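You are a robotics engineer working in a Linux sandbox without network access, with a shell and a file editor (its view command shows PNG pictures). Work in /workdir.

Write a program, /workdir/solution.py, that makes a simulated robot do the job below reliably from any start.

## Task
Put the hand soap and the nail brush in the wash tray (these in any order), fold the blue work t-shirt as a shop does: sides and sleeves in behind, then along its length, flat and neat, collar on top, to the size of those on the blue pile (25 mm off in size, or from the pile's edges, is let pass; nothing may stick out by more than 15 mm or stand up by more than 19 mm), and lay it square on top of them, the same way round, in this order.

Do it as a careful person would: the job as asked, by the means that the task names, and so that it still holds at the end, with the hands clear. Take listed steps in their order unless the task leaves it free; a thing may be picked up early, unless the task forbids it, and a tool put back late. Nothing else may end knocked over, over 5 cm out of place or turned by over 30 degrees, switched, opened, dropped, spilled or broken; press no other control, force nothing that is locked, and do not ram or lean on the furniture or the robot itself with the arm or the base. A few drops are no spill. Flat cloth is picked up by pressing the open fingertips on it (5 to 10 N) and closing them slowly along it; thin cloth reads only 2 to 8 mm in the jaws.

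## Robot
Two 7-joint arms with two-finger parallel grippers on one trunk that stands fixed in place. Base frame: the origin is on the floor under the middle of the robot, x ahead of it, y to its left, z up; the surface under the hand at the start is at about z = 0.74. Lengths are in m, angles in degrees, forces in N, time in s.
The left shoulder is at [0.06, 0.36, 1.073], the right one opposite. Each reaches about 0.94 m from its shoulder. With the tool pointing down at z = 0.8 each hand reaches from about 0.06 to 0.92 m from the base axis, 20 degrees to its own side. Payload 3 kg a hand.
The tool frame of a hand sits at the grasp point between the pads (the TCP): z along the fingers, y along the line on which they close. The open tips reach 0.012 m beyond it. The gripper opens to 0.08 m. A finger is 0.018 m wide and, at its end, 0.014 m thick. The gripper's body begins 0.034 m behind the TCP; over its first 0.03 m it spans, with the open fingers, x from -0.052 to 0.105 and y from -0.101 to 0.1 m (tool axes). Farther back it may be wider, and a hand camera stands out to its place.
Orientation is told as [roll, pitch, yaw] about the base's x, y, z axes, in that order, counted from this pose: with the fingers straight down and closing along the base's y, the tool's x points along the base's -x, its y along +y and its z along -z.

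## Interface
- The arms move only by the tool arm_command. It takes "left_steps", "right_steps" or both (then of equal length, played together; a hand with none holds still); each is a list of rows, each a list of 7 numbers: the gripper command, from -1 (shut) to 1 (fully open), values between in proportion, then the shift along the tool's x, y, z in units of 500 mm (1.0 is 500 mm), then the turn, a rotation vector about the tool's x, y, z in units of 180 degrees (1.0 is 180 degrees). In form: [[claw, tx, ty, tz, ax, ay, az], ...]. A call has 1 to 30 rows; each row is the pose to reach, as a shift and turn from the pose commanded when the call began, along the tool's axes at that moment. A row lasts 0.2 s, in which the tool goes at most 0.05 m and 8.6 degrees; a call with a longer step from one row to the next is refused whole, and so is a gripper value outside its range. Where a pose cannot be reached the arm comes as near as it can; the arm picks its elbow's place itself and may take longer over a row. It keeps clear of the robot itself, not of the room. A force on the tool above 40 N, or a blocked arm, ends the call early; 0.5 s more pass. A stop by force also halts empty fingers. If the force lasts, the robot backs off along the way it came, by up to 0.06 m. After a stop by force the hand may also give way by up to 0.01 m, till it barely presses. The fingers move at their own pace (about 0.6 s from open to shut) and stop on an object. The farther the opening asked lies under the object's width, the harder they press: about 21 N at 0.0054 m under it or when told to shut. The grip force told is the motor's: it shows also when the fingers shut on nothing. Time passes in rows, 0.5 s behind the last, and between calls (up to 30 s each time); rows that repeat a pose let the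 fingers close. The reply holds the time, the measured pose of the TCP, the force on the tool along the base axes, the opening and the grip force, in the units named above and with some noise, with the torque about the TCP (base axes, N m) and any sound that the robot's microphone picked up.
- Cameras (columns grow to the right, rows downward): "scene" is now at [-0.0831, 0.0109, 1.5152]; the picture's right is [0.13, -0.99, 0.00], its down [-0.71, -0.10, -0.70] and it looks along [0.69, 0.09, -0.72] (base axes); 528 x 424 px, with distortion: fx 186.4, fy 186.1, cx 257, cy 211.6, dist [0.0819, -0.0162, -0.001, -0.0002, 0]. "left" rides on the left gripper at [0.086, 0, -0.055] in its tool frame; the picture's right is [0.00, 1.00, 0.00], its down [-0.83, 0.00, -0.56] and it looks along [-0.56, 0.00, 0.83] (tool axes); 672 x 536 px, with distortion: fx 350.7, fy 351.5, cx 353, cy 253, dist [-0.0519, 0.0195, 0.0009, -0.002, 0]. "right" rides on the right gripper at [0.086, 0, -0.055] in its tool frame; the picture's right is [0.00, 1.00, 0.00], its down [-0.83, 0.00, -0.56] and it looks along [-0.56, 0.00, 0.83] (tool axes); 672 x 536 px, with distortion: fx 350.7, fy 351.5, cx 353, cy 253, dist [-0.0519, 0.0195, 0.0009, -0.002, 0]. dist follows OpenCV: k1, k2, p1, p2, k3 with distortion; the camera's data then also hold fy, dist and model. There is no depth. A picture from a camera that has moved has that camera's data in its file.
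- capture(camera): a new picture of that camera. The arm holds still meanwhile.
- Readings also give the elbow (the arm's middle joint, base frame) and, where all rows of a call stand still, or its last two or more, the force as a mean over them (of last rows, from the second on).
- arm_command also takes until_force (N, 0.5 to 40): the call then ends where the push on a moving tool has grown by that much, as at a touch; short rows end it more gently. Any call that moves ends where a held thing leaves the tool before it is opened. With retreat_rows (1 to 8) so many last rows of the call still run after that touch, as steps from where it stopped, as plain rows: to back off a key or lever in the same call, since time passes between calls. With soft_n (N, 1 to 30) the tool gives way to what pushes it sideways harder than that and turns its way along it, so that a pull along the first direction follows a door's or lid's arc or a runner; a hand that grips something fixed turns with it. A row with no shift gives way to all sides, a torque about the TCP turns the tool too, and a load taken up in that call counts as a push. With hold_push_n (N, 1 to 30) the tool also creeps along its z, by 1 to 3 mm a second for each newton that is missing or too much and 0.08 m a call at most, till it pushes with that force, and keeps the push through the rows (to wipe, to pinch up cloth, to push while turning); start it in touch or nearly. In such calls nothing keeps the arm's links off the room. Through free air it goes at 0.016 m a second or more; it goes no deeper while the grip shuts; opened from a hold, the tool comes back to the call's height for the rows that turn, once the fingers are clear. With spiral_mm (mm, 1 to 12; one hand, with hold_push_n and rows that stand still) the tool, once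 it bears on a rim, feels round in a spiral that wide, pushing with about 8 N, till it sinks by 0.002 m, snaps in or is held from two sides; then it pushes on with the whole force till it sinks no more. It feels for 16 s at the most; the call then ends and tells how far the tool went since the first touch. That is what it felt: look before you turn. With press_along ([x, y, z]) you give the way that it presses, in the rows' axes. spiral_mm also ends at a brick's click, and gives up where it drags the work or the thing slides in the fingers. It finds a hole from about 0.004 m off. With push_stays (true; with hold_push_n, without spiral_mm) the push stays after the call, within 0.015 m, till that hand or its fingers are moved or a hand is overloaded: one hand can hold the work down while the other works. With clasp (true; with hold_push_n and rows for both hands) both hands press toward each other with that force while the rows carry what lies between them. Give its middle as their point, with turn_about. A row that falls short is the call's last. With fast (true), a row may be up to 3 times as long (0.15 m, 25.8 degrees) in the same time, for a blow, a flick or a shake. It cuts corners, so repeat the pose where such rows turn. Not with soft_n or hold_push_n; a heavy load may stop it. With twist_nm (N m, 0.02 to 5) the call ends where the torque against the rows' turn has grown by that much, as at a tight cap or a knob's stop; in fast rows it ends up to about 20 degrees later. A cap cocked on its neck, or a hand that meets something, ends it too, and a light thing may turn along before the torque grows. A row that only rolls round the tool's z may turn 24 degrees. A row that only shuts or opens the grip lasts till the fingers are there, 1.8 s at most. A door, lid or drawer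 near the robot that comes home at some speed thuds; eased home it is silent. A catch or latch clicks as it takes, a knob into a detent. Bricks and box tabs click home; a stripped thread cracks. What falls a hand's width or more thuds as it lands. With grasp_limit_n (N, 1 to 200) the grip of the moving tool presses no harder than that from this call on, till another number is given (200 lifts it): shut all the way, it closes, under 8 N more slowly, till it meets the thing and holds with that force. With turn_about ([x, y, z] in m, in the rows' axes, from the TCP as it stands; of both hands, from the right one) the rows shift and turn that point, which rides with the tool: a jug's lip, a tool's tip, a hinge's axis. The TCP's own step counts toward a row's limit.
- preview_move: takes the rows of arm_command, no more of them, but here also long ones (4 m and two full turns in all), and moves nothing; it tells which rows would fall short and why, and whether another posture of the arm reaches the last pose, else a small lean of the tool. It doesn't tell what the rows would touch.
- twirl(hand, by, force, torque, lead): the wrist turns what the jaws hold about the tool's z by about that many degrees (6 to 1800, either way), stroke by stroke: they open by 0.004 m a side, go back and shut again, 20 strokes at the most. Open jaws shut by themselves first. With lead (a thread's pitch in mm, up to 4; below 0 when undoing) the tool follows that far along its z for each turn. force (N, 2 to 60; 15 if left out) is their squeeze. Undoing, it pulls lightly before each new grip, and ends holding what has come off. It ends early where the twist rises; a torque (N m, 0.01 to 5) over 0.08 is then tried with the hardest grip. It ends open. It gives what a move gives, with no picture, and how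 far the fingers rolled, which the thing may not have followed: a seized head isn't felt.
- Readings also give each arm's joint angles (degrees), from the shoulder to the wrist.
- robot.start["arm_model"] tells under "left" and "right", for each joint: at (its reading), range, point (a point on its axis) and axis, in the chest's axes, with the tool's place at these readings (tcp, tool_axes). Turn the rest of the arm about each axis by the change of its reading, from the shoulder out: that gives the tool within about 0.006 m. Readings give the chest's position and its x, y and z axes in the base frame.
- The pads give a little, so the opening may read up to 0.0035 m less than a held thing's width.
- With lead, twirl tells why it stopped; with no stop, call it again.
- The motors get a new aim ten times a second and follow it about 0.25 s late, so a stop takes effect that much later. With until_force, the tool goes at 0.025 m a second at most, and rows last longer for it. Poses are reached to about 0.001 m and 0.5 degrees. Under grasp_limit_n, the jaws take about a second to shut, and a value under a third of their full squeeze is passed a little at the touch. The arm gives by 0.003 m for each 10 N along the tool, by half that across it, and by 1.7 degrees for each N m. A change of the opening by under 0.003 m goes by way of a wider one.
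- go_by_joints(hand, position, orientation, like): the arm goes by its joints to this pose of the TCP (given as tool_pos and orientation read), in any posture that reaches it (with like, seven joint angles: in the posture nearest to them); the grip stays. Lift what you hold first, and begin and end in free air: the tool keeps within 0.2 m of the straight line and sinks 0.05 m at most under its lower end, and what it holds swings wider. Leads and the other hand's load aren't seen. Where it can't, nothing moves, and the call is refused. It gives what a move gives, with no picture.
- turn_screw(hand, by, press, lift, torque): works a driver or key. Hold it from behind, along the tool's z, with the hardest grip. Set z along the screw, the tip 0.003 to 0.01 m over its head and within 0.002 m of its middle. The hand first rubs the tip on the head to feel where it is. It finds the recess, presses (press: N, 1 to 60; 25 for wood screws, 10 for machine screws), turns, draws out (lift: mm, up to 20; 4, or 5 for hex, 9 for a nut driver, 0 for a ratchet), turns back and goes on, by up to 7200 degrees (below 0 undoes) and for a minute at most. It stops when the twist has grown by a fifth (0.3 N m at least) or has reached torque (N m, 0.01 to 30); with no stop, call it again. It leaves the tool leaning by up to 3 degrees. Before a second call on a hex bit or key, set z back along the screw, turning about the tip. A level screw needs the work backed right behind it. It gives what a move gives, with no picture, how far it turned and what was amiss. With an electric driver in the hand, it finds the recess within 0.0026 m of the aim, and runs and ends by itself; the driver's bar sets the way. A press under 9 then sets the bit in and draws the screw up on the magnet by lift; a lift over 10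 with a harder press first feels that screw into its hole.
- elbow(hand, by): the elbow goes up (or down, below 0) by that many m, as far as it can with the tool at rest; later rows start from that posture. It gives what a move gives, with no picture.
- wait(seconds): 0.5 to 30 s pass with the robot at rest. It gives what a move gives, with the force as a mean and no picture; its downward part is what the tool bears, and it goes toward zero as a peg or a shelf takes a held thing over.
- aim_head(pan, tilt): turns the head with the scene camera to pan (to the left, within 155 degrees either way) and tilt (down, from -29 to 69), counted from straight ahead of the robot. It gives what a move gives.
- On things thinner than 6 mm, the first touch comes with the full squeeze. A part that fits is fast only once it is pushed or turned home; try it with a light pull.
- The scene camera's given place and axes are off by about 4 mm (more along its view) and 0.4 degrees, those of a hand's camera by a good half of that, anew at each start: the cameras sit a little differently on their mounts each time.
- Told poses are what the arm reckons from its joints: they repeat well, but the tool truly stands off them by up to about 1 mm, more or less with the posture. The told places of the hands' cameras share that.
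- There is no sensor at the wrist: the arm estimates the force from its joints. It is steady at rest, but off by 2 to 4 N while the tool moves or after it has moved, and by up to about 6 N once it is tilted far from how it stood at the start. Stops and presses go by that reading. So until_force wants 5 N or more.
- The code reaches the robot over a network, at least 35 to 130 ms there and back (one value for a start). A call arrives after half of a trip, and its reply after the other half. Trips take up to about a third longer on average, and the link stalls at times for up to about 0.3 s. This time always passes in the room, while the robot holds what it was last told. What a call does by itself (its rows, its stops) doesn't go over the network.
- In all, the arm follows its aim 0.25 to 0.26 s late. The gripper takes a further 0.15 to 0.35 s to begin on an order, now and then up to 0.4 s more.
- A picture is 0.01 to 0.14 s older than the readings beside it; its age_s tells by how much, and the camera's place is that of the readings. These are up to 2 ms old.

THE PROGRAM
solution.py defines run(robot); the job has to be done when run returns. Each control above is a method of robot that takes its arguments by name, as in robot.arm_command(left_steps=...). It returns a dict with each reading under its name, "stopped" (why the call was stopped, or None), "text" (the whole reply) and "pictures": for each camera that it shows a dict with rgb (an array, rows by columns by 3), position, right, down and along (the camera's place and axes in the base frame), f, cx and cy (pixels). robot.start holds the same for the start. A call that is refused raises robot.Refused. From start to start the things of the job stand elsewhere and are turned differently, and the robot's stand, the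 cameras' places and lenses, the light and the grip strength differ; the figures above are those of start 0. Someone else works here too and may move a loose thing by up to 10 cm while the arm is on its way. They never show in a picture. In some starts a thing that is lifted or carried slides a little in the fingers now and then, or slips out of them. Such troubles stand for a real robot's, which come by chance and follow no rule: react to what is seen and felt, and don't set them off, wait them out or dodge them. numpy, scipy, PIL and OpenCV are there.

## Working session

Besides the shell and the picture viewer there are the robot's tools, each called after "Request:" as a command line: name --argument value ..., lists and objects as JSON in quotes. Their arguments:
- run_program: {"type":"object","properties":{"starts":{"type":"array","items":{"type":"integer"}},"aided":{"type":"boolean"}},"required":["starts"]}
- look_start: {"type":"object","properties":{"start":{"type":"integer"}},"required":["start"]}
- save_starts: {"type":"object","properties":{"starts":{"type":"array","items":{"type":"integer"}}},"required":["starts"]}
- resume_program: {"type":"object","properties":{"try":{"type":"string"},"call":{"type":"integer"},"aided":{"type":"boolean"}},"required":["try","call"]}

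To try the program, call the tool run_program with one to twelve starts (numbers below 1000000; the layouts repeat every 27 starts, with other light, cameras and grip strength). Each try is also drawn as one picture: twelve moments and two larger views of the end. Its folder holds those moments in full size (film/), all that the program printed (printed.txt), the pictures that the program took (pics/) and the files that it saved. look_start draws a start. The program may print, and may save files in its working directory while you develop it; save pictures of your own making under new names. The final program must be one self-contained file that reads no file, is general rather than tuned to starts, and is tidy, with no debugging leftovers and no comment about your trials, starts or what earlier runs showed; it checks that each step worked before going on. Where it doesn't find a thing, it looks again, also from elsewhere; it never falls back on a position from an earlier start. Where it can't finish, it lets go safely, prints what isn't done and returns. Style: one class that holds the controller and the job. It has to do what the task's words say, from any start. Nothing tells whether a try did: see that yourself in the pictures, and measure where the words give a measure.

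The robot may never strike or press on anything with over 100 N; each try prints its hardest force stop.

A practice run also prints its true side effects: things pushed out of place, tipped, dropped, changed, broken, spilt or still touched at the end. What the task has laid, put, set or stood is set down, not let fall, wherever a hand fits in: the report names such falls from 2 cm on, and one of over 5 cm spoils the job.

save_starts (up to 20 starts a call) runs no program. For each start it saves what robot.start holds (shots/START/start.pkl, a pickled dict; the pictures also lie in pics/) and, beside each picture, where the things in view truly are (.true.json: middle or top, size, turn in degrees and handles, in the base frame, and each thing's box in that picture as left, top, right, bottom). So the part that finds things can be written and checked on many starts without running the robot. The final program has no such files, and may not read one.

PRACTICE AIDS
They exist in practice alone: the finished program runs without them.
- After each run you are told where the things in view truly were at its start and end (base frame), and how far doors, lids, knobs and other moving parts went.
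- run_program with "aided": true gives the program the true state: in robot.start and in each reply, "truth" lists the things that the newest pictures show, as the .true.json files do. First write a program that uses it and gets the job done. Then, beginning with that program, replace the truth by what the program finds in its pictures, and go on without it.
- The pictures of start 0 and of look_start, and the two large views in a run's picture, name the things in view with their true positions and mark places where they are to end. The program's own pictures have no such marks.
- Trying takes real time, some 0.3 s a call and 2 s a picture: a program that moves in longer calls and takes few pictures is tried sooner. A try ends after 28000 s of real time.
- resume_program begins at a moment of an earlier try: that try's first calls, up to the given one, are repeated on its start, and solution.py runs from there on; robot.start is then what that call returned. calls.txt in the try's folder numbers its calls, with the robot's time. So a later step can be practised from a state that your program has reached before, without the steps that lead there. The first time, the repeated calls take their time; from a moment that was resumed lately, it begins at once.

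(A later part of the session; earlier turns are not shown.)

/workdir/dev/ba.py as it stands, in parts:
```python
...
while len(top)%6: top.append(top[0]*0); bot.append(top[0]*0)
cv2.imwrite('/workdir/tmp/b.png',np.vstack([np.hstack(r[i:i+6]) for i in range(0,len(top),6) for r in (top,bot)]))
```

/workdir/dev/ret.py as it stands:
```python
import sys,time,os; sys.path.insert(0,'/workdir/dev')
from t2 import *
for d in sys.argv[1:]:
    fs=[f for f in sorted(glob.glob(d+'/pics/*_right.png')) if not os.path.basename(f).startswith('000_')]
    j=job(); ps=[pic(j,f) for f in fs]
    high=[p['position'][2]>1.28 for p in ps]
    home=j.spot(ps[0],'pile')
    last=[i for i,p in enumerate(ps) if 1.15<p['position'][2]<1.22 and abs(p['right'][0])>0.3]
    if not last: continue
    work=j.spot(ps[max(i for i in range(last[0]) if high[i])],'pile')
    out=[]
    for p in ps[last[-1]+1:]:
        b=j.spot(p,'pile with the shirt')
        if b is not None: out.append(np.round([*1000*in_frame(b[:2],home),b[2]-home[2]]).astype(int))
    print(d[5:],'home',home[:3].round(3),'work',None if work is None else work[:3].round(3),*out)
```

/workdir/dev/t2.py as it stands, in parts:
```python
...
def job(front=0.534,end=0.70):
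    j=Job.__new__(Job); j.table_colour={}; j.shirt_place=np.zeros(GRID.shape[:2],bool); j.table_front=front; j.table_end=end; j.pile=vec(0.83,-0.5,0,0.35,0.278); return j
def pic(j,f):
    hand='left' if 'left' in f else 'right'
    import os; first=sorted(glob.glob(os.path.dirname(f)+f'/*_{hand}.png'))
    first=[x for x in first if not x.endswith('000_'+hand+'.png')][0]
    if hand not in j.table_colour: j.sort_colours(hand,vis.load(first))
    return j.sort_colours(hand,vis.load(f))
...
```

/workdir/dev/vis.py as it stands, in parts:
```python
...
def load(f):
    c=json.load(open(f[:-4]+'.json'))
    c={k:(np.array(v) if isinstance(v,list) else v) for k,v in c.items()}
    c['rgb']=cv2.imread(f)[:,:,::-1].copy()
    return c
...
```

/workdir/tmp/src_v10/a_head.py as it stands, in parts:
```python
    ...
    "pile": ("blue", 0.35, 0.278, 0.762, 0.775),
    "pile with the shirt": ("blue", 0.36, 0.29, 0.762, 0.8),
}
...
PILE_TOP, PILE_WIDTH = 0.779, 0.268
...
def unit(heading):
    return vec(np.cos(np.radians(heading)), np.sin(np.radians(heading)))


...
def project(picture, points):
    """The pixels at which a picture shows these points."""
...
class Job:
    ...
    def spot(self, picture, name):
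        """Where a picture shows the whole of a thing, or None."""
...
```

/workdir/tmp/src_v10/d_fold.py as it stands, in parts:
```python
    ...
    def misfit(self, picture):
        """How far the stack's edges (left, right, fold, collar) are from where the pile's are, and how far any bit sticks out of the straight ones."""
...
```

Request:
run_program --starts '[2079,2082,2086,2088,2091,2093,2094,2097,2099,2102,2103,2104]'

```text
start 2079: the program ran to its end; ended at 392 s after 185 calls; force stops 0; side effects: none; picture: runs/051_start2079/film.png
truly, at the start (base frame, m): hand soap middle [0.604, -0.108, 0.752], turned -89.0 degrees; wash tray top [0.695, 0.33, 0.744], turned -90.0 degrees; nail brush middle [0.621, -0.207, 0.753], turned -115.0 degrees; blue work t-shirt middle [0.768, -0.025, 0.764], its own corners (two of the hem, then the upper outer ends) [[0.737, 0.15, 0.75], [0.764, 0.064, 0.741], [0.823, 0.102, 0.741], [0.798, 0.021, 0.784]], the middle of its top edge [0.762, 0.011, 0.776], 22% lying open; wash tray middle [0.695, 0.33, 0.751], turned -90.0 degrees
truly, at the end (base frame, m): hand soap middle [0.723, 0.326, 0.756], turned -90.0 degrees; wash tray top [0.695, 0.328, 0.744], turned -90.0 degrees; nail brush middle [0.659, 0.328, 0.757], turned -90.0 degrees; blue work t-shirt middle [0.778, -0.53, 0.791], its own corners (two of the hem, then the upper outer ends) [[0.949, -0.472, 0.784], [0.915, -0.599, 0.789], [0.87, -0.543, 0.784], [0.846, -0.59, 0.793]], the middle of its top edge [0.954, -0.532, 0.781], 27% lying open
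The shirt lies on the pile: its edges are within 10 mm of the pile's, it sticks out by 8 mm and stands up by 10 mm.

start 2082: the program ran to its end; ended at 419 s after 191 calls; force stops 0; side effects: none; picture: runs/051_start2082/film.png
truly, at the start (base frame, m): hand soap middle [0.617, -0.145, 0.752], turned -98.0 degrees; wash tray top [0.695, 0.33, 0.744], turned -90.0 degrees; nail brush middle [0.69, -0.271, 0.753], turned -102.0 degrees; blue work t-shirt middle [0.768, -0.025, 0.764], its own corners (two of the hem, then the upper outer ends) [[0.737, 0.15, 0.75], [0.764, 0.064, 0.741], [0.823, 0.102, 0.741], [0.798, 0.021, 0.784]], the middle of its top edge [0.762, 0.011, 0.776], 22% lying open; wash tray middle [0.695, 0.33, 0.751], turned -90.0 degrees
truly, at the end (base frame, m): hand soap middle [0.727, 0.325, 0.756], turned -90.0 degrees; wash tray top [0.696, 0.329, 0.744], turned -90.0 degrees; nail brush middle [0.66, 0.327, 0.757], turned -90.0 degrees; blue work t-shirt middle [0.8, -0.544, 0.791], its own corners (two of the hem, then the upper outer ends) [[0.963, -0.521, 0.784], [0.935, -0.653, 0.788], [0.869, -0.592, 0.784], [0.893, -0.572, 0.799]], the middle of its top edge [0.966, -0.576, 0.781], 28% lying open
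The shirt lies on the pile: its edges are within 14 mm of the pile's, it sticks out by 13 mm and stands up by 11 mm.

start 2086: the program ran to its end; ended at 388 s after 179 calls; force stops 0; side effects: none; picture: runs/051_start2086/film.png
truly, at the start (base frame, m): hand soap middle [0.593, -0.199, 0.752], turned -76.0 degrees; wash tray top [0.695, 0.33, 0.744], turned -90.0 degrees; nail brush middle [0.585, -0.336, 0.753], turned -104.0 degrees; blue work t-shirt middle [0.768, -0.025, 0.764], its own corners (two of the hem, then the upper outer ends) [[0.737, 0.151, 0.75], [0.764, 0.064, 0.741], [0.823, 0.102, 0.741], [0.798, 0.022, 0.784]], the middle of its top edge [0.762, 0.011, 0.776], 22% lying open; wash tray middle [0.695, 0.33, 0.751], turned -90.0 degrees
truly, at the end (base frame, m): hand soap middle [0.731, 0.326, 0.756], turned -89.0 degrees; wash tray top [0.698, 0.328, 0.744], turned -90.0 degrees; nail brush middle [0.661, 0.327, 0.757], turned -90.0 degrees; blue work t-shirt middle [0.797, -0.434, 0.791], its own corners (two of the hem, then the upper outer ends) [[0.959, -0.406, 0.787], [0.95, -0.503, 0.785], [0.871, -0.449, 0.785], [0.877, -0.47, 0.797]], the middle of its top edge [0.971, -0.442, 0.781], 27% lying open
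The shirt lies on the pile: its edges are within 13 mm of the pile's, it sticks out by 11 mm and stands up by 8 mm.

start 2088: the program ran to its end; ended at 411 s after 193 calls; force stops 1, the hardest at 40 N; side effects: none; picture: runs/051_start2088/film.png
truly, at the start (base frame, m): hand soap middle [0.613, -0.108, 0.752], turned -87.0 degrees; wash tray top [0.695, 0.33, 0.744], turned -90.0 degrees; nail brush middle [0.612, -0.259, 0.753], turned -103.0 degrees; blue work t-shirt middle [0.768, -0.025, 0.764], its own corners (two of the hem, then the upper outer ends) [[0.737, 0.15, 0.75], [0.764, 0.064, 0.741], [0.823, 0.102, 0.741], [0.798, 0.021, 0.784]], the middle of its top edge [0.762, 0.011, 0.776], 22% lying open; wash tray middle [0.695, 0.33, 0.751], turned -90.0 degrees
truly, at the end (base frame, m): hand soap middle [0.724, 0.328, 0.756], turned -89.0 degrees; wash tray top [0.696, 0.329, 0.744], turned -90.0 degrees; nail brush middle [0.66, 0.328, 0.757], turned -90.0 degrees; blue work t-shirt middle [0.82, -0.535, 0.791], its own corners (two of the hem, then the upper outer ends) [[0.966, -0.465, 0.786], [0.98, -0.597, 0.79], [0.873, -0.531, 0.787], [0.918, -0.544, 0.792]], the middle of its top edge [0.991, -0.509, 0.781], 28% lying open
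The shirt lies on the pile: its edges are within 8 mm of the pile's, it sticks out by 15 mm and stands up by 12 mm.

start 2091: the program ran to its end; ended at 447 s after 202 calls; force stops 1, the hardest at 40 N; side effects: none; picture: runs/051_start2091/film.png
truly, at the start (base frame, m): hand soap middle [0.681, -0.228, 0.752], turned -87.0 degrees; wash tray top [0.695, 0.33, 0.744], turned -90.0 degrees; nail brush middle [0.59, -0.306, 0.753], turned -72.0 degrees; blue work t-shirt middle [0.768, -0.025, 0.764], its own corners (two of the hem, then the upper outer ends) [[0.737, 0.15, 0.75], [0.764, 0.064, 0.741], [0.823, 0.102, 0.741], [0.798, 0.021, 0.784]], the middle of its top edge [0.762, 0.011, 0.776], 22% lying open; wash tray middle [0.695, 0.33, 0.751], turned -90.0 degrees
truly, at the end (base frame, m): hand soap middle [0.727, 0.327, 0.756], turned -88.0 degrees; wash tray top [0.697, 0.325, 0.744], turned -90.0 degrees; nail brush middle [0.662, 0.324, 0.757], turned -90.0 degrees; blue work t-shirt middle [0.826, -0.512, 0.791], its own corners (two of the hem, then the upper outer ends) [[0.991, -0.489, 0.783], [0.96, -0.617, 0.787], [0.897, -0.542, 0.785], [0.89, -0.575, 0.799]], the middle of its top edge [1.002, -0.534, 0.781], 28% lying open
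The shirt lies on the pile: its edges are within 13 mm of the pile's, it sticks out by 11 mm and stands up by 9 mm.

start 2093: the program ran to its end; ended at 400 s after 183 calls; force stops 0; side effects: none; picture: runs/051_start2093/film.png
truly, at the start (base frame, m): hand soap middle [0.614, -0.141, 0.752], turned -93.0 degrees; wash tray top [0.695, 0.33, 0.744], turned -90.0 degrees; nail brush middle [0.663, -0.243, 0.753], turned -73.0 degrees; blue work t-shirt middle [0.768, -0.025, 0.764], its own corners (two of the hem, then the upper outer ends) [[0.737, 0.15, 0.75], [0.764, 0.064, 0.741], [0.823, 0.102, 0.741], [0.798, 0.021, 0.784]], the middle of its top edge [0.762, 0.011, 0.776], 22% lying open; wash tray middle [0.695, 0.33, 0.751], turned -90.0 degrees
truly, at the end (base frame, m): hand soap middle [0.728, 0.331, 0.756], turned -90.0 degrees; wash tray top [0.698, 0.333, 0.744], turned -90.0 degrees; nail brush middle [0.66, 0.334, 0.757], turned -90.0 degrees; blue work t-shirt middle [0.819, -0.501, 0.79], its own corners (two of the hem, then the upper outer ends) [[0.984, -0.47, 0.784], [0.946, -0.59, 0.787], [0.91, -0.507, 0.784], [0.887, -0.56, 0.792]], the middle of its top edge [0.994, -0.531, 0.781], 29% lying open
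The shirt lies on the pile: its edges are within 11 mm of the pile's, it sticks out by 11 mm and stands up by 8 mm.

start 2094: the program ran to its end; ended at 406 s after 186 calls; force stops 1, the hardest at 40 N; side effects: none; picture: runs/051_start2094/film.png
truly, at the start (base frame, m): hand soap middle [0.609, -0.152, 0.752], turned -86.0 degrees; wash tray top [0.695, 0.33, 0.744], turned -90.0 degrees; nail brush middle [0.629, -0.276, 0.753], turned -60.0 degrees; blue work t-shirt middle [0.768, -0.025, 0.764], its own corners (two of the hem, then the upper outer ends) [[0.737, 0.151, 0.75], [0.764, 0.064, 0.741], [0.823, 0.102, 0.741], [0.798, 0.022, 0.784]], the middle of its top edge [0.762, 0.011, 0.776], 22% lying open; wash tray middle [0.695, 0.33, 0.751], turned -90.0 degrees
truly, at the end (base frame, m): hand soap middle [0.723, 0.329, 0.756], turned -90.0 degrees; wash tray top [0.694, 0.33, 0.744], turned -90.0 degrees; nail brush middle [0.661, 0.332, 0.757], turned -89.0 degrees; blue work t-shirt middle [0.766, -0.525, 0.79], its own corners (two of the hem, then the upper outer ends) [[0.923, -0.504, 0.788], [0.91, -0.604, 0.786], [0.836, -0.545, 0.793], [0.842, -0.576, 0.795]], the middle of its top edge [0.935, -0.557, 0.781], 28% lying open
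The shirt lies on the pile: its edges are within 14 mm of the pile's, it sticks out by 12 mm and stands up by 11 mm.

start 2097: the program ran to its end; ended at 417 s after 189 calls; force stops 1, the hardest at 40 N; side effects: none; picture: runs/051_start2097/film.png
truly, at the start (base frame, m): hand soap middle [0.626, -0.149, 0.752], turned -121.0 degrees; wash tray top [0.695, 0.33, 0.744], turned -90.0 degrees; nail brush middle [0.606, -0.277, 0.753], turned -99.0 degrees; blue work t-shirt middle [0.768, -0.025, 0.764], its own corners (two of the hem, then the upper outer ends) [[0.737, 0.15, 0.75], [0.764, 0.064, 0.741], [0.823, 0.102, 0.741], [0.798, 0.021, 0.784]], the middle of its top edge [0.762, 0.011, 0.776], 22% lying open; wash tray middle [0.695, 0.33, 0.751], turned -90.0 degrees
truly, at the end (base frame, m): hand soap middle [0.72, 0.327, 0.756], turned -90.0 degrees; wash tray top [0.695, 0.328, 0.744], turned -90.0 degrees; nail brush middle [0.657, 0.327, 0.757], turned -90.0 degrees; blue work t-shirt middle [0.79, -0.546, 0.791], its own corners (two of the hem, then the upper outer ends) [[0.955, -0.519, 0.788], [0.932, -0.635, 0.789], [0.864, -0.574, 0.784], [0.854, -0.615, 0.793]], the middle of its top edge [0.962, -0.553, 0.781], 27% lying open
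The shirt lies on the pile: its edges are within 12 mm of the pile's, it sticks out by 10 mm and stands up by 9 mm.

start 2099: the program ran to its end; ended at 436 s after 212 calls; force stops 1, the hardest at 40 N; side effects: none; picture: runs/051_start2099/film.png
truly, at the start (base frame, m): hand soap middle [0.702, -0.267, 0.752], turned -94.0 degrees; wash tray top [0.695, 0.33, 0.744], turned -90.0 degrees; nail brush middle [0.605, -0.313, 0.753], turned -93.0 degrees; blue work t-shirt middle [0.768, -0.025, 0.764], its own corners (two of the hem, then the upper outer ends) [[0.737, 0.15, 0.75], [0.764, 0.064, 0.741], [0.823, 0.102, 0.741], [0.798, 0.021, 0.784]], the middle of its top edge [0.762, 0.011, 0.776], 22% lying open; wash tray middle [0.695, 0.33, 0.751], turned -90.0 degrees
truly, at the end (base frame, m): hand soap middle [0.719, 0.325, 0.756], turned -90.0 degrees; wash tray top [0.693, 0.332, 0.744], turned -90.0 degrees; nail brush middle [0.654, 0.344, 0.757], turned -90.0 degrees; blue work t-shirt middle [0.844, -0.547, 0.791], its own corners (two of the hem, then the upper outer ends) [[1.007, -0.546, 0.784], [0.99, -0.646, 0.79], [0.907, -0.553, 0.789], [0.909, -0.622, 0.798]], the middle of its top edge [1.005, -0.6, 0.783], 26% lying open
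The shirt lies on the pile: its edges are within 8 mm of the pile's, it sticks out by 7 mm and stands up by 8 mm.

start 2102: the program ran to its end; ended at 376 s after 175 calls; force stops 0; side effects: none; picture: runs/051_start2102/film.png
truly, at the start (base frame, m): hand soap middle [0.6, -0.197, 0.752], turned -108.0 degrees; wash tray top [0.695, 0.33, 0.744], turned -90.0 degrees; nail brush middle [0.571, -0.304, 0.753], turned -96.0 degrees; blue work t-shirt middle [0.768, -0.025, 0.764], its own corners (two of the hem, then the upper outer ends) [[0.737, 0.151, 0.75], [0.764, 0.064, 0.741], [0.823, 0.102, 0.741], [0.798, 0.022, 0.784]], the middle of its top edge [0.762, 0.011, 0.776], 22% lying open; wash tray middle [0.695, 0.33, 0.751], turned -90.0 degrees
truly, at the end (base frame, m): hand soap middle [0.726, 0.332, 0.756], turned -92.0 degrees; wash tray top [0.696, 0.334, 0.744], turned -90.0 degrees; nail brush middle [0.662, 0.335, 0.757], turned -90.0 degrees; blue work t-shirt middle [0.783, -0.551, 0.792], its own corners (two of the hem, then the upper outer ends) [[0.951, -0.507, 0.791], [0.921, -0.642, 0.787], [0.865, -0.551, 0.784], [0.85, -0.617, 0.801]], the middle of its top edge [0.955, -0.577, 0.781], 27% lying open
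The shirt lies on the pile: its edges are within 7 mm of the pile's, it sticks out by 7 mm and stands up by 8 mm.

start 2103: the program ran to its end; ended at 441 s after 203 calls; force stops 2, the hardest at 40 N; side effects: none; picture: runs/051_start2103/film.png
truly, at the start (base frame, m): hand soap middle [0.631, -0.197, 0.752], turned -110.0 degrees; wash tray top [0.695, 0.33, 0.744], turned -90.0 degrees; nail brush middle [0.721, -0.306, 0.753], turned -86.0 degrees; blue work t-shirt middle [0.768, -0.025, 0.764], its own corners (two of the hem, then the upper outer ends) [[0.737, 0.15, 0.75], [0.764, 0.064, 0.741], [0.823, 0.102, 0.741], [0.798, 0.021, 0.784]], the middle of its top edge [0.762, 0.011, 0.776], 22% lying open; wash tray middle [0.695, 0.33, 0.751], turned -90.0 degrees; folded blue t-shirt middle [0.839, -0.541, 0.769], turned -80.0 degrees
truly, at the end (base frame, m): hand soap middle [0.726, 0.332, 0.756], turned -90.0 degrees; wash tray top [0.698, 0.332, 0.744], turned -90.0 degrees; nail brush middle [0.663, 0.332, 0.757], turned -90.0 degrees; blue work t-shirt middle [0.818, -0.527, 0.79], its own corners (two of the hem, then the upper outer ends) [[0.968, -0.419, 0.784], [0.98, -0.562, 0.787], [0.916, -0.511, 0.784], [0.881, -0.557, 0.793]], the middle of its top edge [0.982, -0.472, 0.781], 29% lying open
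The shirt lies on the pile: its edges are within 19 mm of the pile's, it sticks out by 14 mm and stands up by 9 mm.

start 2104: the program ran to its end; ended at 392 s after 179 calls; force stops 0; side effects: none; picture: runs/051_start2104/film.png
truly, at the start (base frame, m): hand soap middle [0.582, 0.018, 0.752], turned -83.0 degrees; wash tray top [0.695, 0.43, 0.744], turned -90.0 degrees; nail brush middle [0.615, -0.149, 0.753], turned -72.0 degrees; blue work t-shirt middle [0.768, 0.075, 0.764], its own corners (two of the hem, then the upper outer ends) [[0.737, 0.251, 0.75], [0.764, 0.164, 0.741], [0.823, 0.202, 0.741], [0.798, 0.122, 0.784]], the middle of its top edge [0.762, 0.111, 0.776], 22% lying open; wash tray middle [0.695, 0.43, 0.751], turned -90.0 degrees
truly, at the end (base frame, m): hand soap middle [0.722, 0.426, 0.756], turned -91.0 degrees; wash tray top [0.695, 0.429, 0.744], turned -90.0 degrees; nail brush middle [0.66, 0.43, 0.757], turned -90.0 degrees; blue work t-shirt middle [0.818, -0.413, 0.791], its own corners (two of the hem, then the upper outer ends) [[0.958, -0.317, 0.783], [0.98, -0.447, 0.785], [0.893, -0.393, 0.785], [0.908, -0.445, 0.795]], the middle of its top edge [0.989, -0.371, 0.781], 27% lying open
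The shirt lies on the pile: its edges are within 12 mm of the pile's, it sticks out by 8 mm and stands up by 10 mm.
```

```bash
cd /workdir; cat dev/so.py; python dev/ret.py runs/051_*; python dev/so.py runs/051_*; ls runs/051_start2103; tail -n 45 runs/051_start2103/calls.txt | cut -c1-200
```

```text
import sys,os; sys.path.insert(0,'/workdir/dev')
from t2 import *
ims=[]
for d in sys.argv[1:]:
    fs=[f for f in sorted(glob.glob(d+'/pics/*_right.png')) if not os.path.basename(f).startswith('000_')]
    j=job(); ps=[pic(j,f) for f in fs]
    high=[p['position'][2]>1.28 for p in ps]
    last=[i for i,p in enumerate(ps) if 1.15<p['position'][2]<1.22 and abs(p['right'][0])>0.3]
    j.pile=j.spot(ps[max(i for i in range(last[0]) if high[i])],'pile')
    p=ps[last[-2]]; o,b=j.misfit(p); print(d[5:],(o*1000).round(),(b*1000).round())
    a,l=np.meshgrid(np.arange(0.22,-0.22,-0.001),np.arange(0.19,-0.19,-0.001),indexing='ij')
    pts=j.pile[:2]+a[...,None]*unit(j.pile[2])+l[...,None]*unit(j.pile[2]+90)
    im=cv2.remap(p['rgb'],*project(p,np.dstack([pts,np.full(a.shape,PILE_TOP+0.012)])),cv2.INTER_LINEAR)[:,:,::-1].copy()
    im=np.clip(im*1.5,0,255).astype(np.uint8)
    cv2.rectangle(im,(190-134,220-177),(190+134,220+166),(0,255,255),1); cv2.putText(im,d[5:],(2,12),0,0.45,(0,0,255),1); ims.append(im)
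while len(ims)%4: ims.append(ims[0]*0)
cv2.imwrite('/workdir/tmp/a.png',np.vstack([np.hstack(ims[i:i+4]) for i in range(0,len(ims),4)]))
051_start2079 home [ 0.783 -0.54  -7.399] work [ 0.612 -0.347 35.399] [-129   -2    3] [-6  8  3]
051_start2082 home [  0.807  -0.535 -12.673] work [ 0.614 -0.352 37.661] [-230  126   49] [-134  -29   14] [ -3 -11   3]
051_start2086 home [ 0.808 -0.424 -6.793] work [ 0.612 -0.345 36.095] [-155  -42   22] [-12 -16   4]
051_start2088 home [ 0.82  -0.533  7.497] work [ 0.626 -0.335 35.882] [-138  137   17] [-119    1    0] [-3  0  3]
051_start2091 home [  0.831  -0.518 -14.703] work [ 0.612 -0.345 36.956] [-230   74   41] [-178  -23   18] [-11   6   4]
051_start2093 home [  0.826  -0.481 -16.169] work [ 0.616 -0.347 36.228] [-150  -55   24] [ -4 -22   3]
051_start2094 home [  0.773  -0.534 -13.591] work [ 0.622 -0.337 34.642] [-119  -14    9] [-59  -5   7] [-9  4  4]
051_start2097 home [  0.806  -0.538 -18.397] work [ 0.609 -0.363 38.674] [-253   97   59] [-120  -53   27] [ -9 -13  12]
051_start2099 home [  0.851  -0.529 -15.313] work [ 0.618 -0.343 35.274] [-279  111   49] [-180  -44   17] [-101  -30   12] [ -3 -21   3]
051_start2102 home [  0.792  -0.548 -11.272] work [ 0.627 -0.338 36.811] [-115  -12    5] [-10  -6   3]
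051_start2103 home [ 0.825 -0.544  8.914] work [ 0.619 -0.339 35.748] [-152  171   20] [-119    8    1] [-26  16   4] [-6 21  2]
051_start2104 home [ 0.829 -0.418 13.362] work [ 0.62  -0.331 36.057] [-165   10    1] [-10  25   4] [-9 12  1]
051_start2079 [ 3. -2. 10. -0.] [8. 2. 2.]
051_start2082 [ 2. 14. 10. -1.] [13. 10.  4.]
051_start2086 [-1. 13. 12. -5.] [11.  3.  2.]
051_start2088 [8. 8. 7. 5.] [15.  7.  2.]
051_start2091 [13.  3. 12. -2.] [11.  4.  4.]
051_start2093 [-1. 11.  8. -1.] [11.  6.  2.]
051_start2094 [10.  3. 14. -6.] [12.  2.  3.]
051_start2097 [10. -1. 12. -2.] [10.  2.  5.]
051_start2099 [-8.  3.  3. -4.] [7. 7. 3.]
051_start2102 [ 4.  5.  7. -1.] [7. 5. 5.]
051_start2103 [19.  5.  9.  2.] [14.  3.  2.]
051_start2104 [12. -1. 11. -2.] [8. 7. 2.]
calls.txt
film
film.png
pics
printed.txt
solution.py
159 346.5 s capture
160 348.1 s arm_command
161 348.2 s capture
162 351.9 s arm_command
163 354.1 s arm_command
164 355.6 s arm_command
165 358.6 s arm_command
166 358.7 s capture
167 360.1 s arm_command
168 360.3 s capture
169 361.7 s arm_command
170 361.9 s capture
171 367.4 s arm_command
172 369.2 s arm_command
173 372.1 s arm_command
174 373.7 s arm_command
175 377.1 s arm_command
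176 377.2 s capture
177 381.2 s arm_command
178 383.0 s arm_command
179 388.0 s arm_command
180 389.7 s arm_command
181 393.5 s arm_command
182 393.6 s capture
183 397.2 s arm_command
184 399.1 s arm_command
185 402.2 s arm_command
186 403.9 s arm_command
187 406.9 s arm_command
188 407.0 s capture
189 410.6 s arm_command
190 412.4 s arm_command
191 414.4 s arm_command
192 416.1 s arm_command
193 419.1 s arm_command
194 419.2 s capture
195 423.0 s arm_command
196 424.8 s arm_command
197 429.6 s arm_command
198 431.2 s arm_command
199 433.7 s arm_command
200 433.8 s capture
201 434.0 s capture
202 436.6 s arm_command
203 440.9 s go_by_joints
```

View /workdir/tmp/a.png

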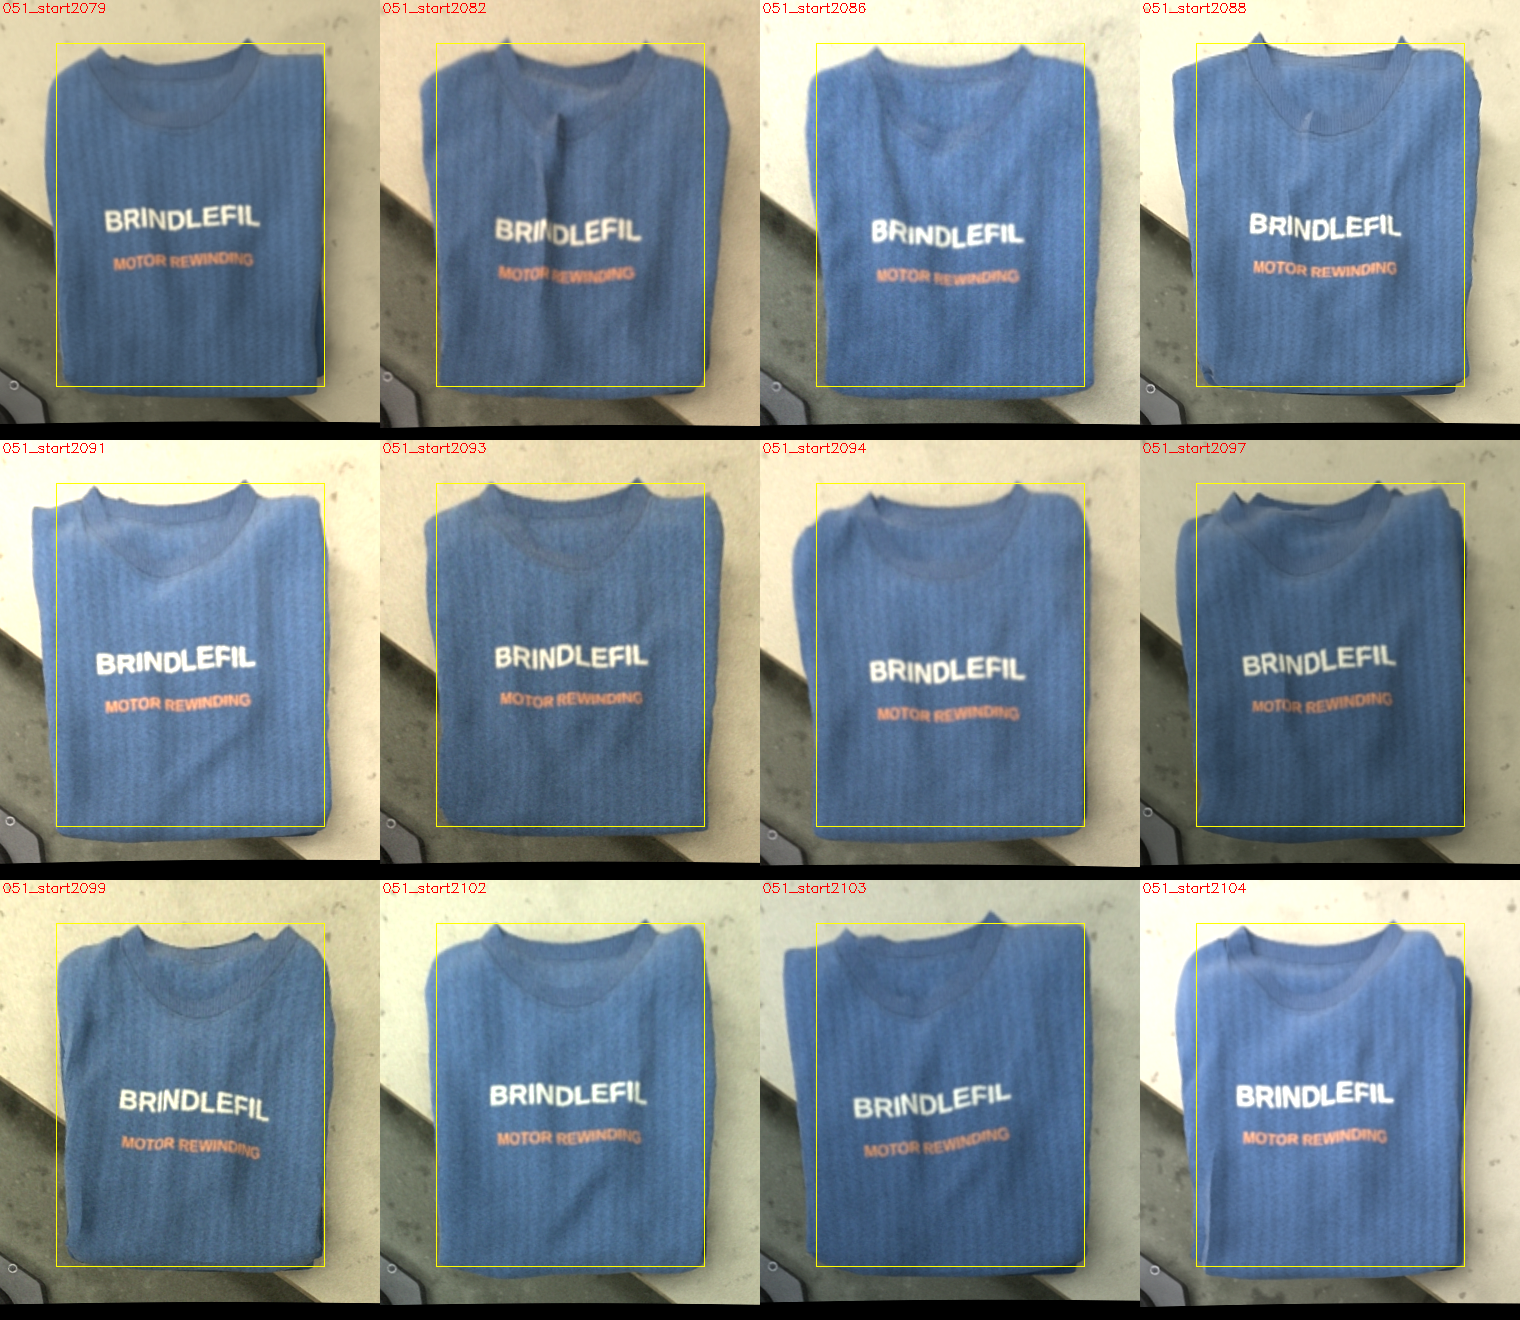

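```bash
cd /workdir; cat > dev/fin.py <<'EOF'
import sys,os; sys.path.insert(0,'/workdir/dev')
from t2 import *
ims=[]
for d in sys.argv[1:]:
    fs=[f for f in sorted(glob.glob(d+'/pics/*_right.png')) if not os.path.basename(f).startswith('000_')]
    j=job(); ps=[pic(j,f) for f in fs]
    p=ps[-1]; b=j.spot(p,'pile with the shirt'); j.pile=b
    o,bu=j.misfit(p); print(d[5:],'size',(1000*b[3:]).round(),'bulges',(bu*1000).round())
    a,l=np.meshgrid(np.arange(0.22,-0.22,-0.001),np.arange(0.19,-0.19,-0.001),indexing='ij')
    pts=b[:2]+a[...,None]*unit(b[2])+l[...,None]*unit(b[2]+90)
    im=cv2.remap(p['rgb'],*project(p,np.dstack([pts,np.full(a.shape,PILE_TOP+0.012)])),cv2.INTER_LINEAR)[:,:,::-1].copy()
    im=np.clip(im*1.5,0,255).astype(np.uint8)
    cv2.putText(im,d[5:],(2,12),0,0.45,(0,0,255),1); ims.append(im)
while len(ims)%4: ims.append(ims[0]*0)
cv2.imwrite('/workdir/tmp/b.png',np.vstack([np.hstack(ims[i:i+4]) for i in range(0,len(ims),4)]))
EOF
python dev/fin.py runs/051_*
```

```text
051_start2079 size [330. 272.] bulges [8. 3. 2.]
051_start2082 size [333. 295.] bulges [14. 11.  2.]
051_start2086 size [326. 283.] bulges [9. 5. 2.]
051_start2088 size [337. 293.] bulges [10.  9.  2.]
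051_start2091 size [331. 279.] bulges [4. 4. 2.]
051_start2093 size [332. 287.] bulges [11.  8.  3.]
051_start2094 size [329. 284.] bulges [6. 7. 2.]
051_start2097 size [330. 276.] bulges [6. 4. 2.]
051_start2099 size [327. 267.] bulges [7. 8. 2.]
051_start2102 size [329. 278.] bulges [4. 4. 2.]
051_start2103 size [338. 290.] bulges [6. 3. 3.]
051_start2104 size [330. 270.] bulges [4. 3. 2.]
```

View /workdir/tmp/b.png

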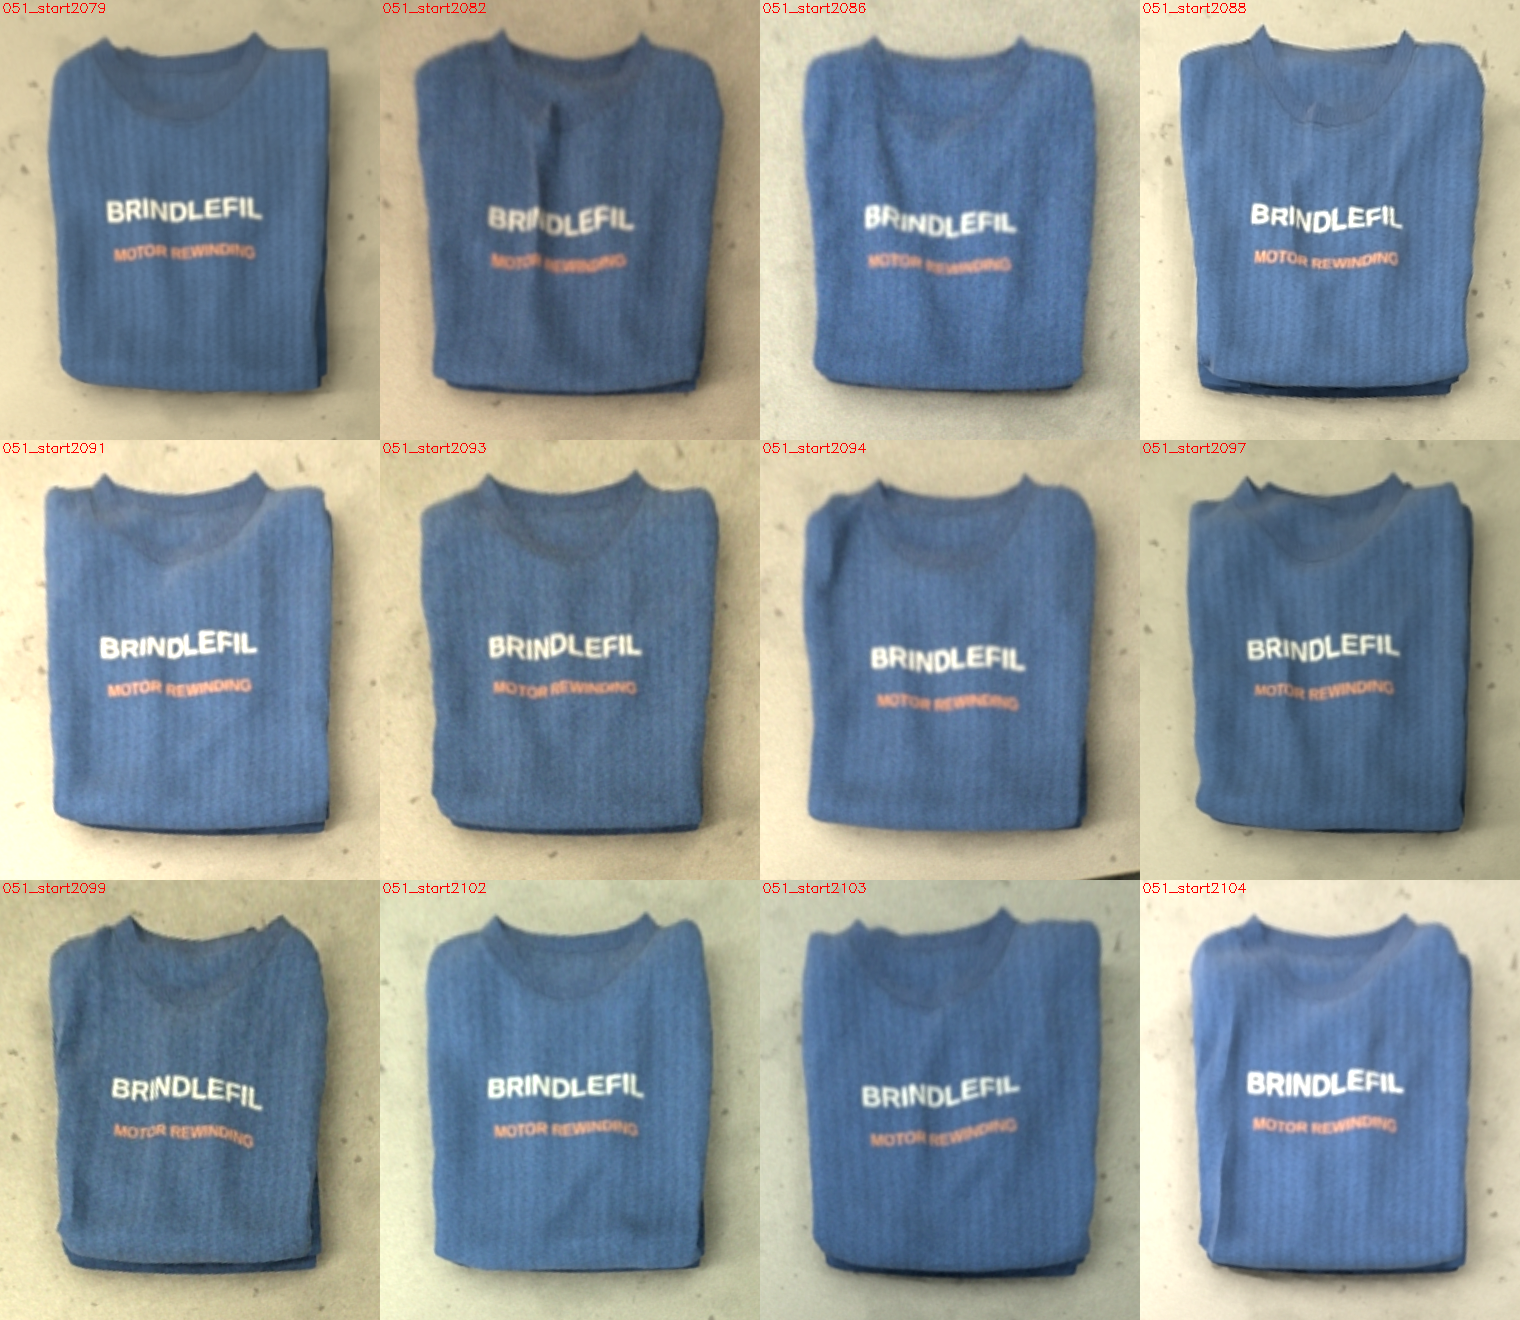

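View /workdir/runs/051_start2103/film.png

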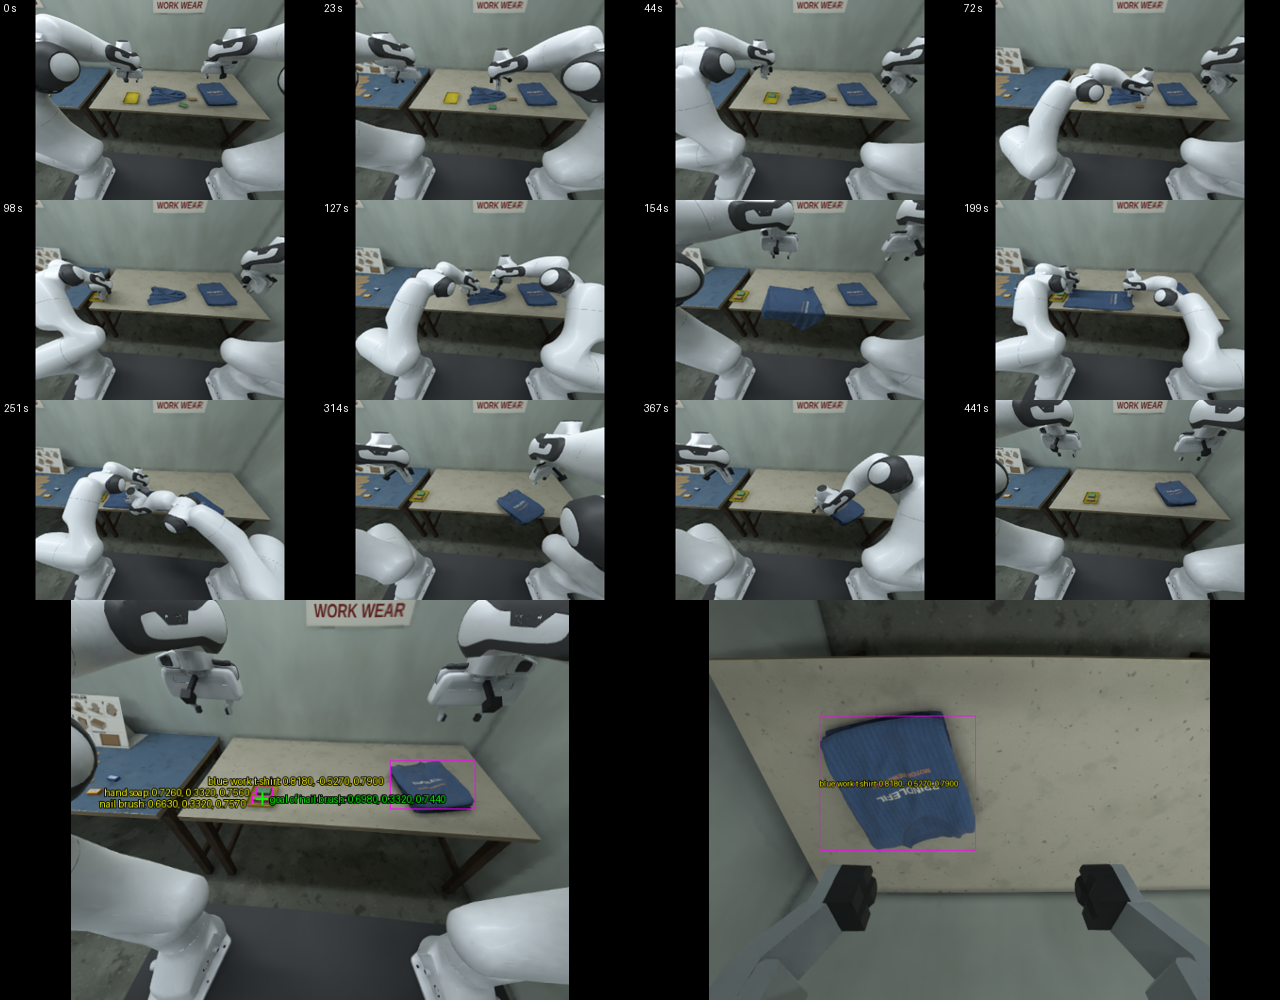

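```bash
cd /workdir; ls runs/051_start2103/pics | head -8; ls runs/051_start2103/film; python - <<'EOF'
import json,glob
n=0
for f in sorted(glob.glob('shots/*/*.true.json')+glob.glob('shots/*/pics/*.true.json')+glob.glob('start0/pics/*.true.json')):
    t=json.load(open(f)); t=t['things'] if isinstance(t,dict) else t
    for x in t:
        if 'folded' in x['name'] or 'pile' in x['name']:
            print(f,{k:v for k,v in x.items() if k!='box'}); n+=1
    if n>5: break
EOF
```

```text
000_left.json
000_left.png
000_right.json
000_right.png
000_scene.json
000_scene.png
002_left.json
002_left.png
00_0s.png
01_23s.png
02_44s.png
03_72s.png
04_98s.png
05_127s.png
06_154s.png
07_199s.png
08_251s.png
09_314s.png
10_367s.png
11_441s.png
shots/0/pics/000_left.true.json {'name': 'folded blue t-shirt', 'centre': [0.803, -0.542, 0.769], 'size': [0.286, 0.372, 0.02], 'yaw': -97.0, 'tilt': 0, 'foot_top_z': [0.76, 0.779]}
shots/0/pics/000_left.true.json {'name': 'folded blue t-shirt', 'centre': [0.807, -0.555, 0.749], 'size': [0.286, 0.372, 0.02], 'yaw': -99.0, 'tilt': 0, 'foot_top_z': [0.736, 0.762]}
shots/0/pics/000_right.true.json {'name': 'folded blue t-shirt', 'centre': [0.803, -0.542, 0.769], 'size': [0.286, 0.372, 0.02], 'yaw': -97.0, 'tilt': 0, 'foot_top_z': [0.76, 0.779]}
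shots/0/pics/000_right.true.json {'name': 'folded blue t-shirt', 'centre': [0.807, -0.555, 0.749], 'size': [0.286, 0.372, 0.02], 'yaw': -99.0, 'tilt': 0, 'foot_top_z': [0.736, 0.762]}
shots/0/pics/000_scene.true.json {'name': 'folded blue t-shirt', 'centre': [0.803, -0.542, 0.769], 'size': [0.286, 0.372, 0.02], 'yaw': -97.0, 'tilt': 0, 'foot_top_z': [0.76, 0.779]}
shots/0/pics/000_scene.true.json {'name': 'folded blue t-shirt', 'centre': [0.807, -0.555, 0.749], 'size': [0.286, 0.372, 0.02], 'yaw': -99.0, 'tilt': 0, 'foot_top_z': [0.736, 0.762]}
```

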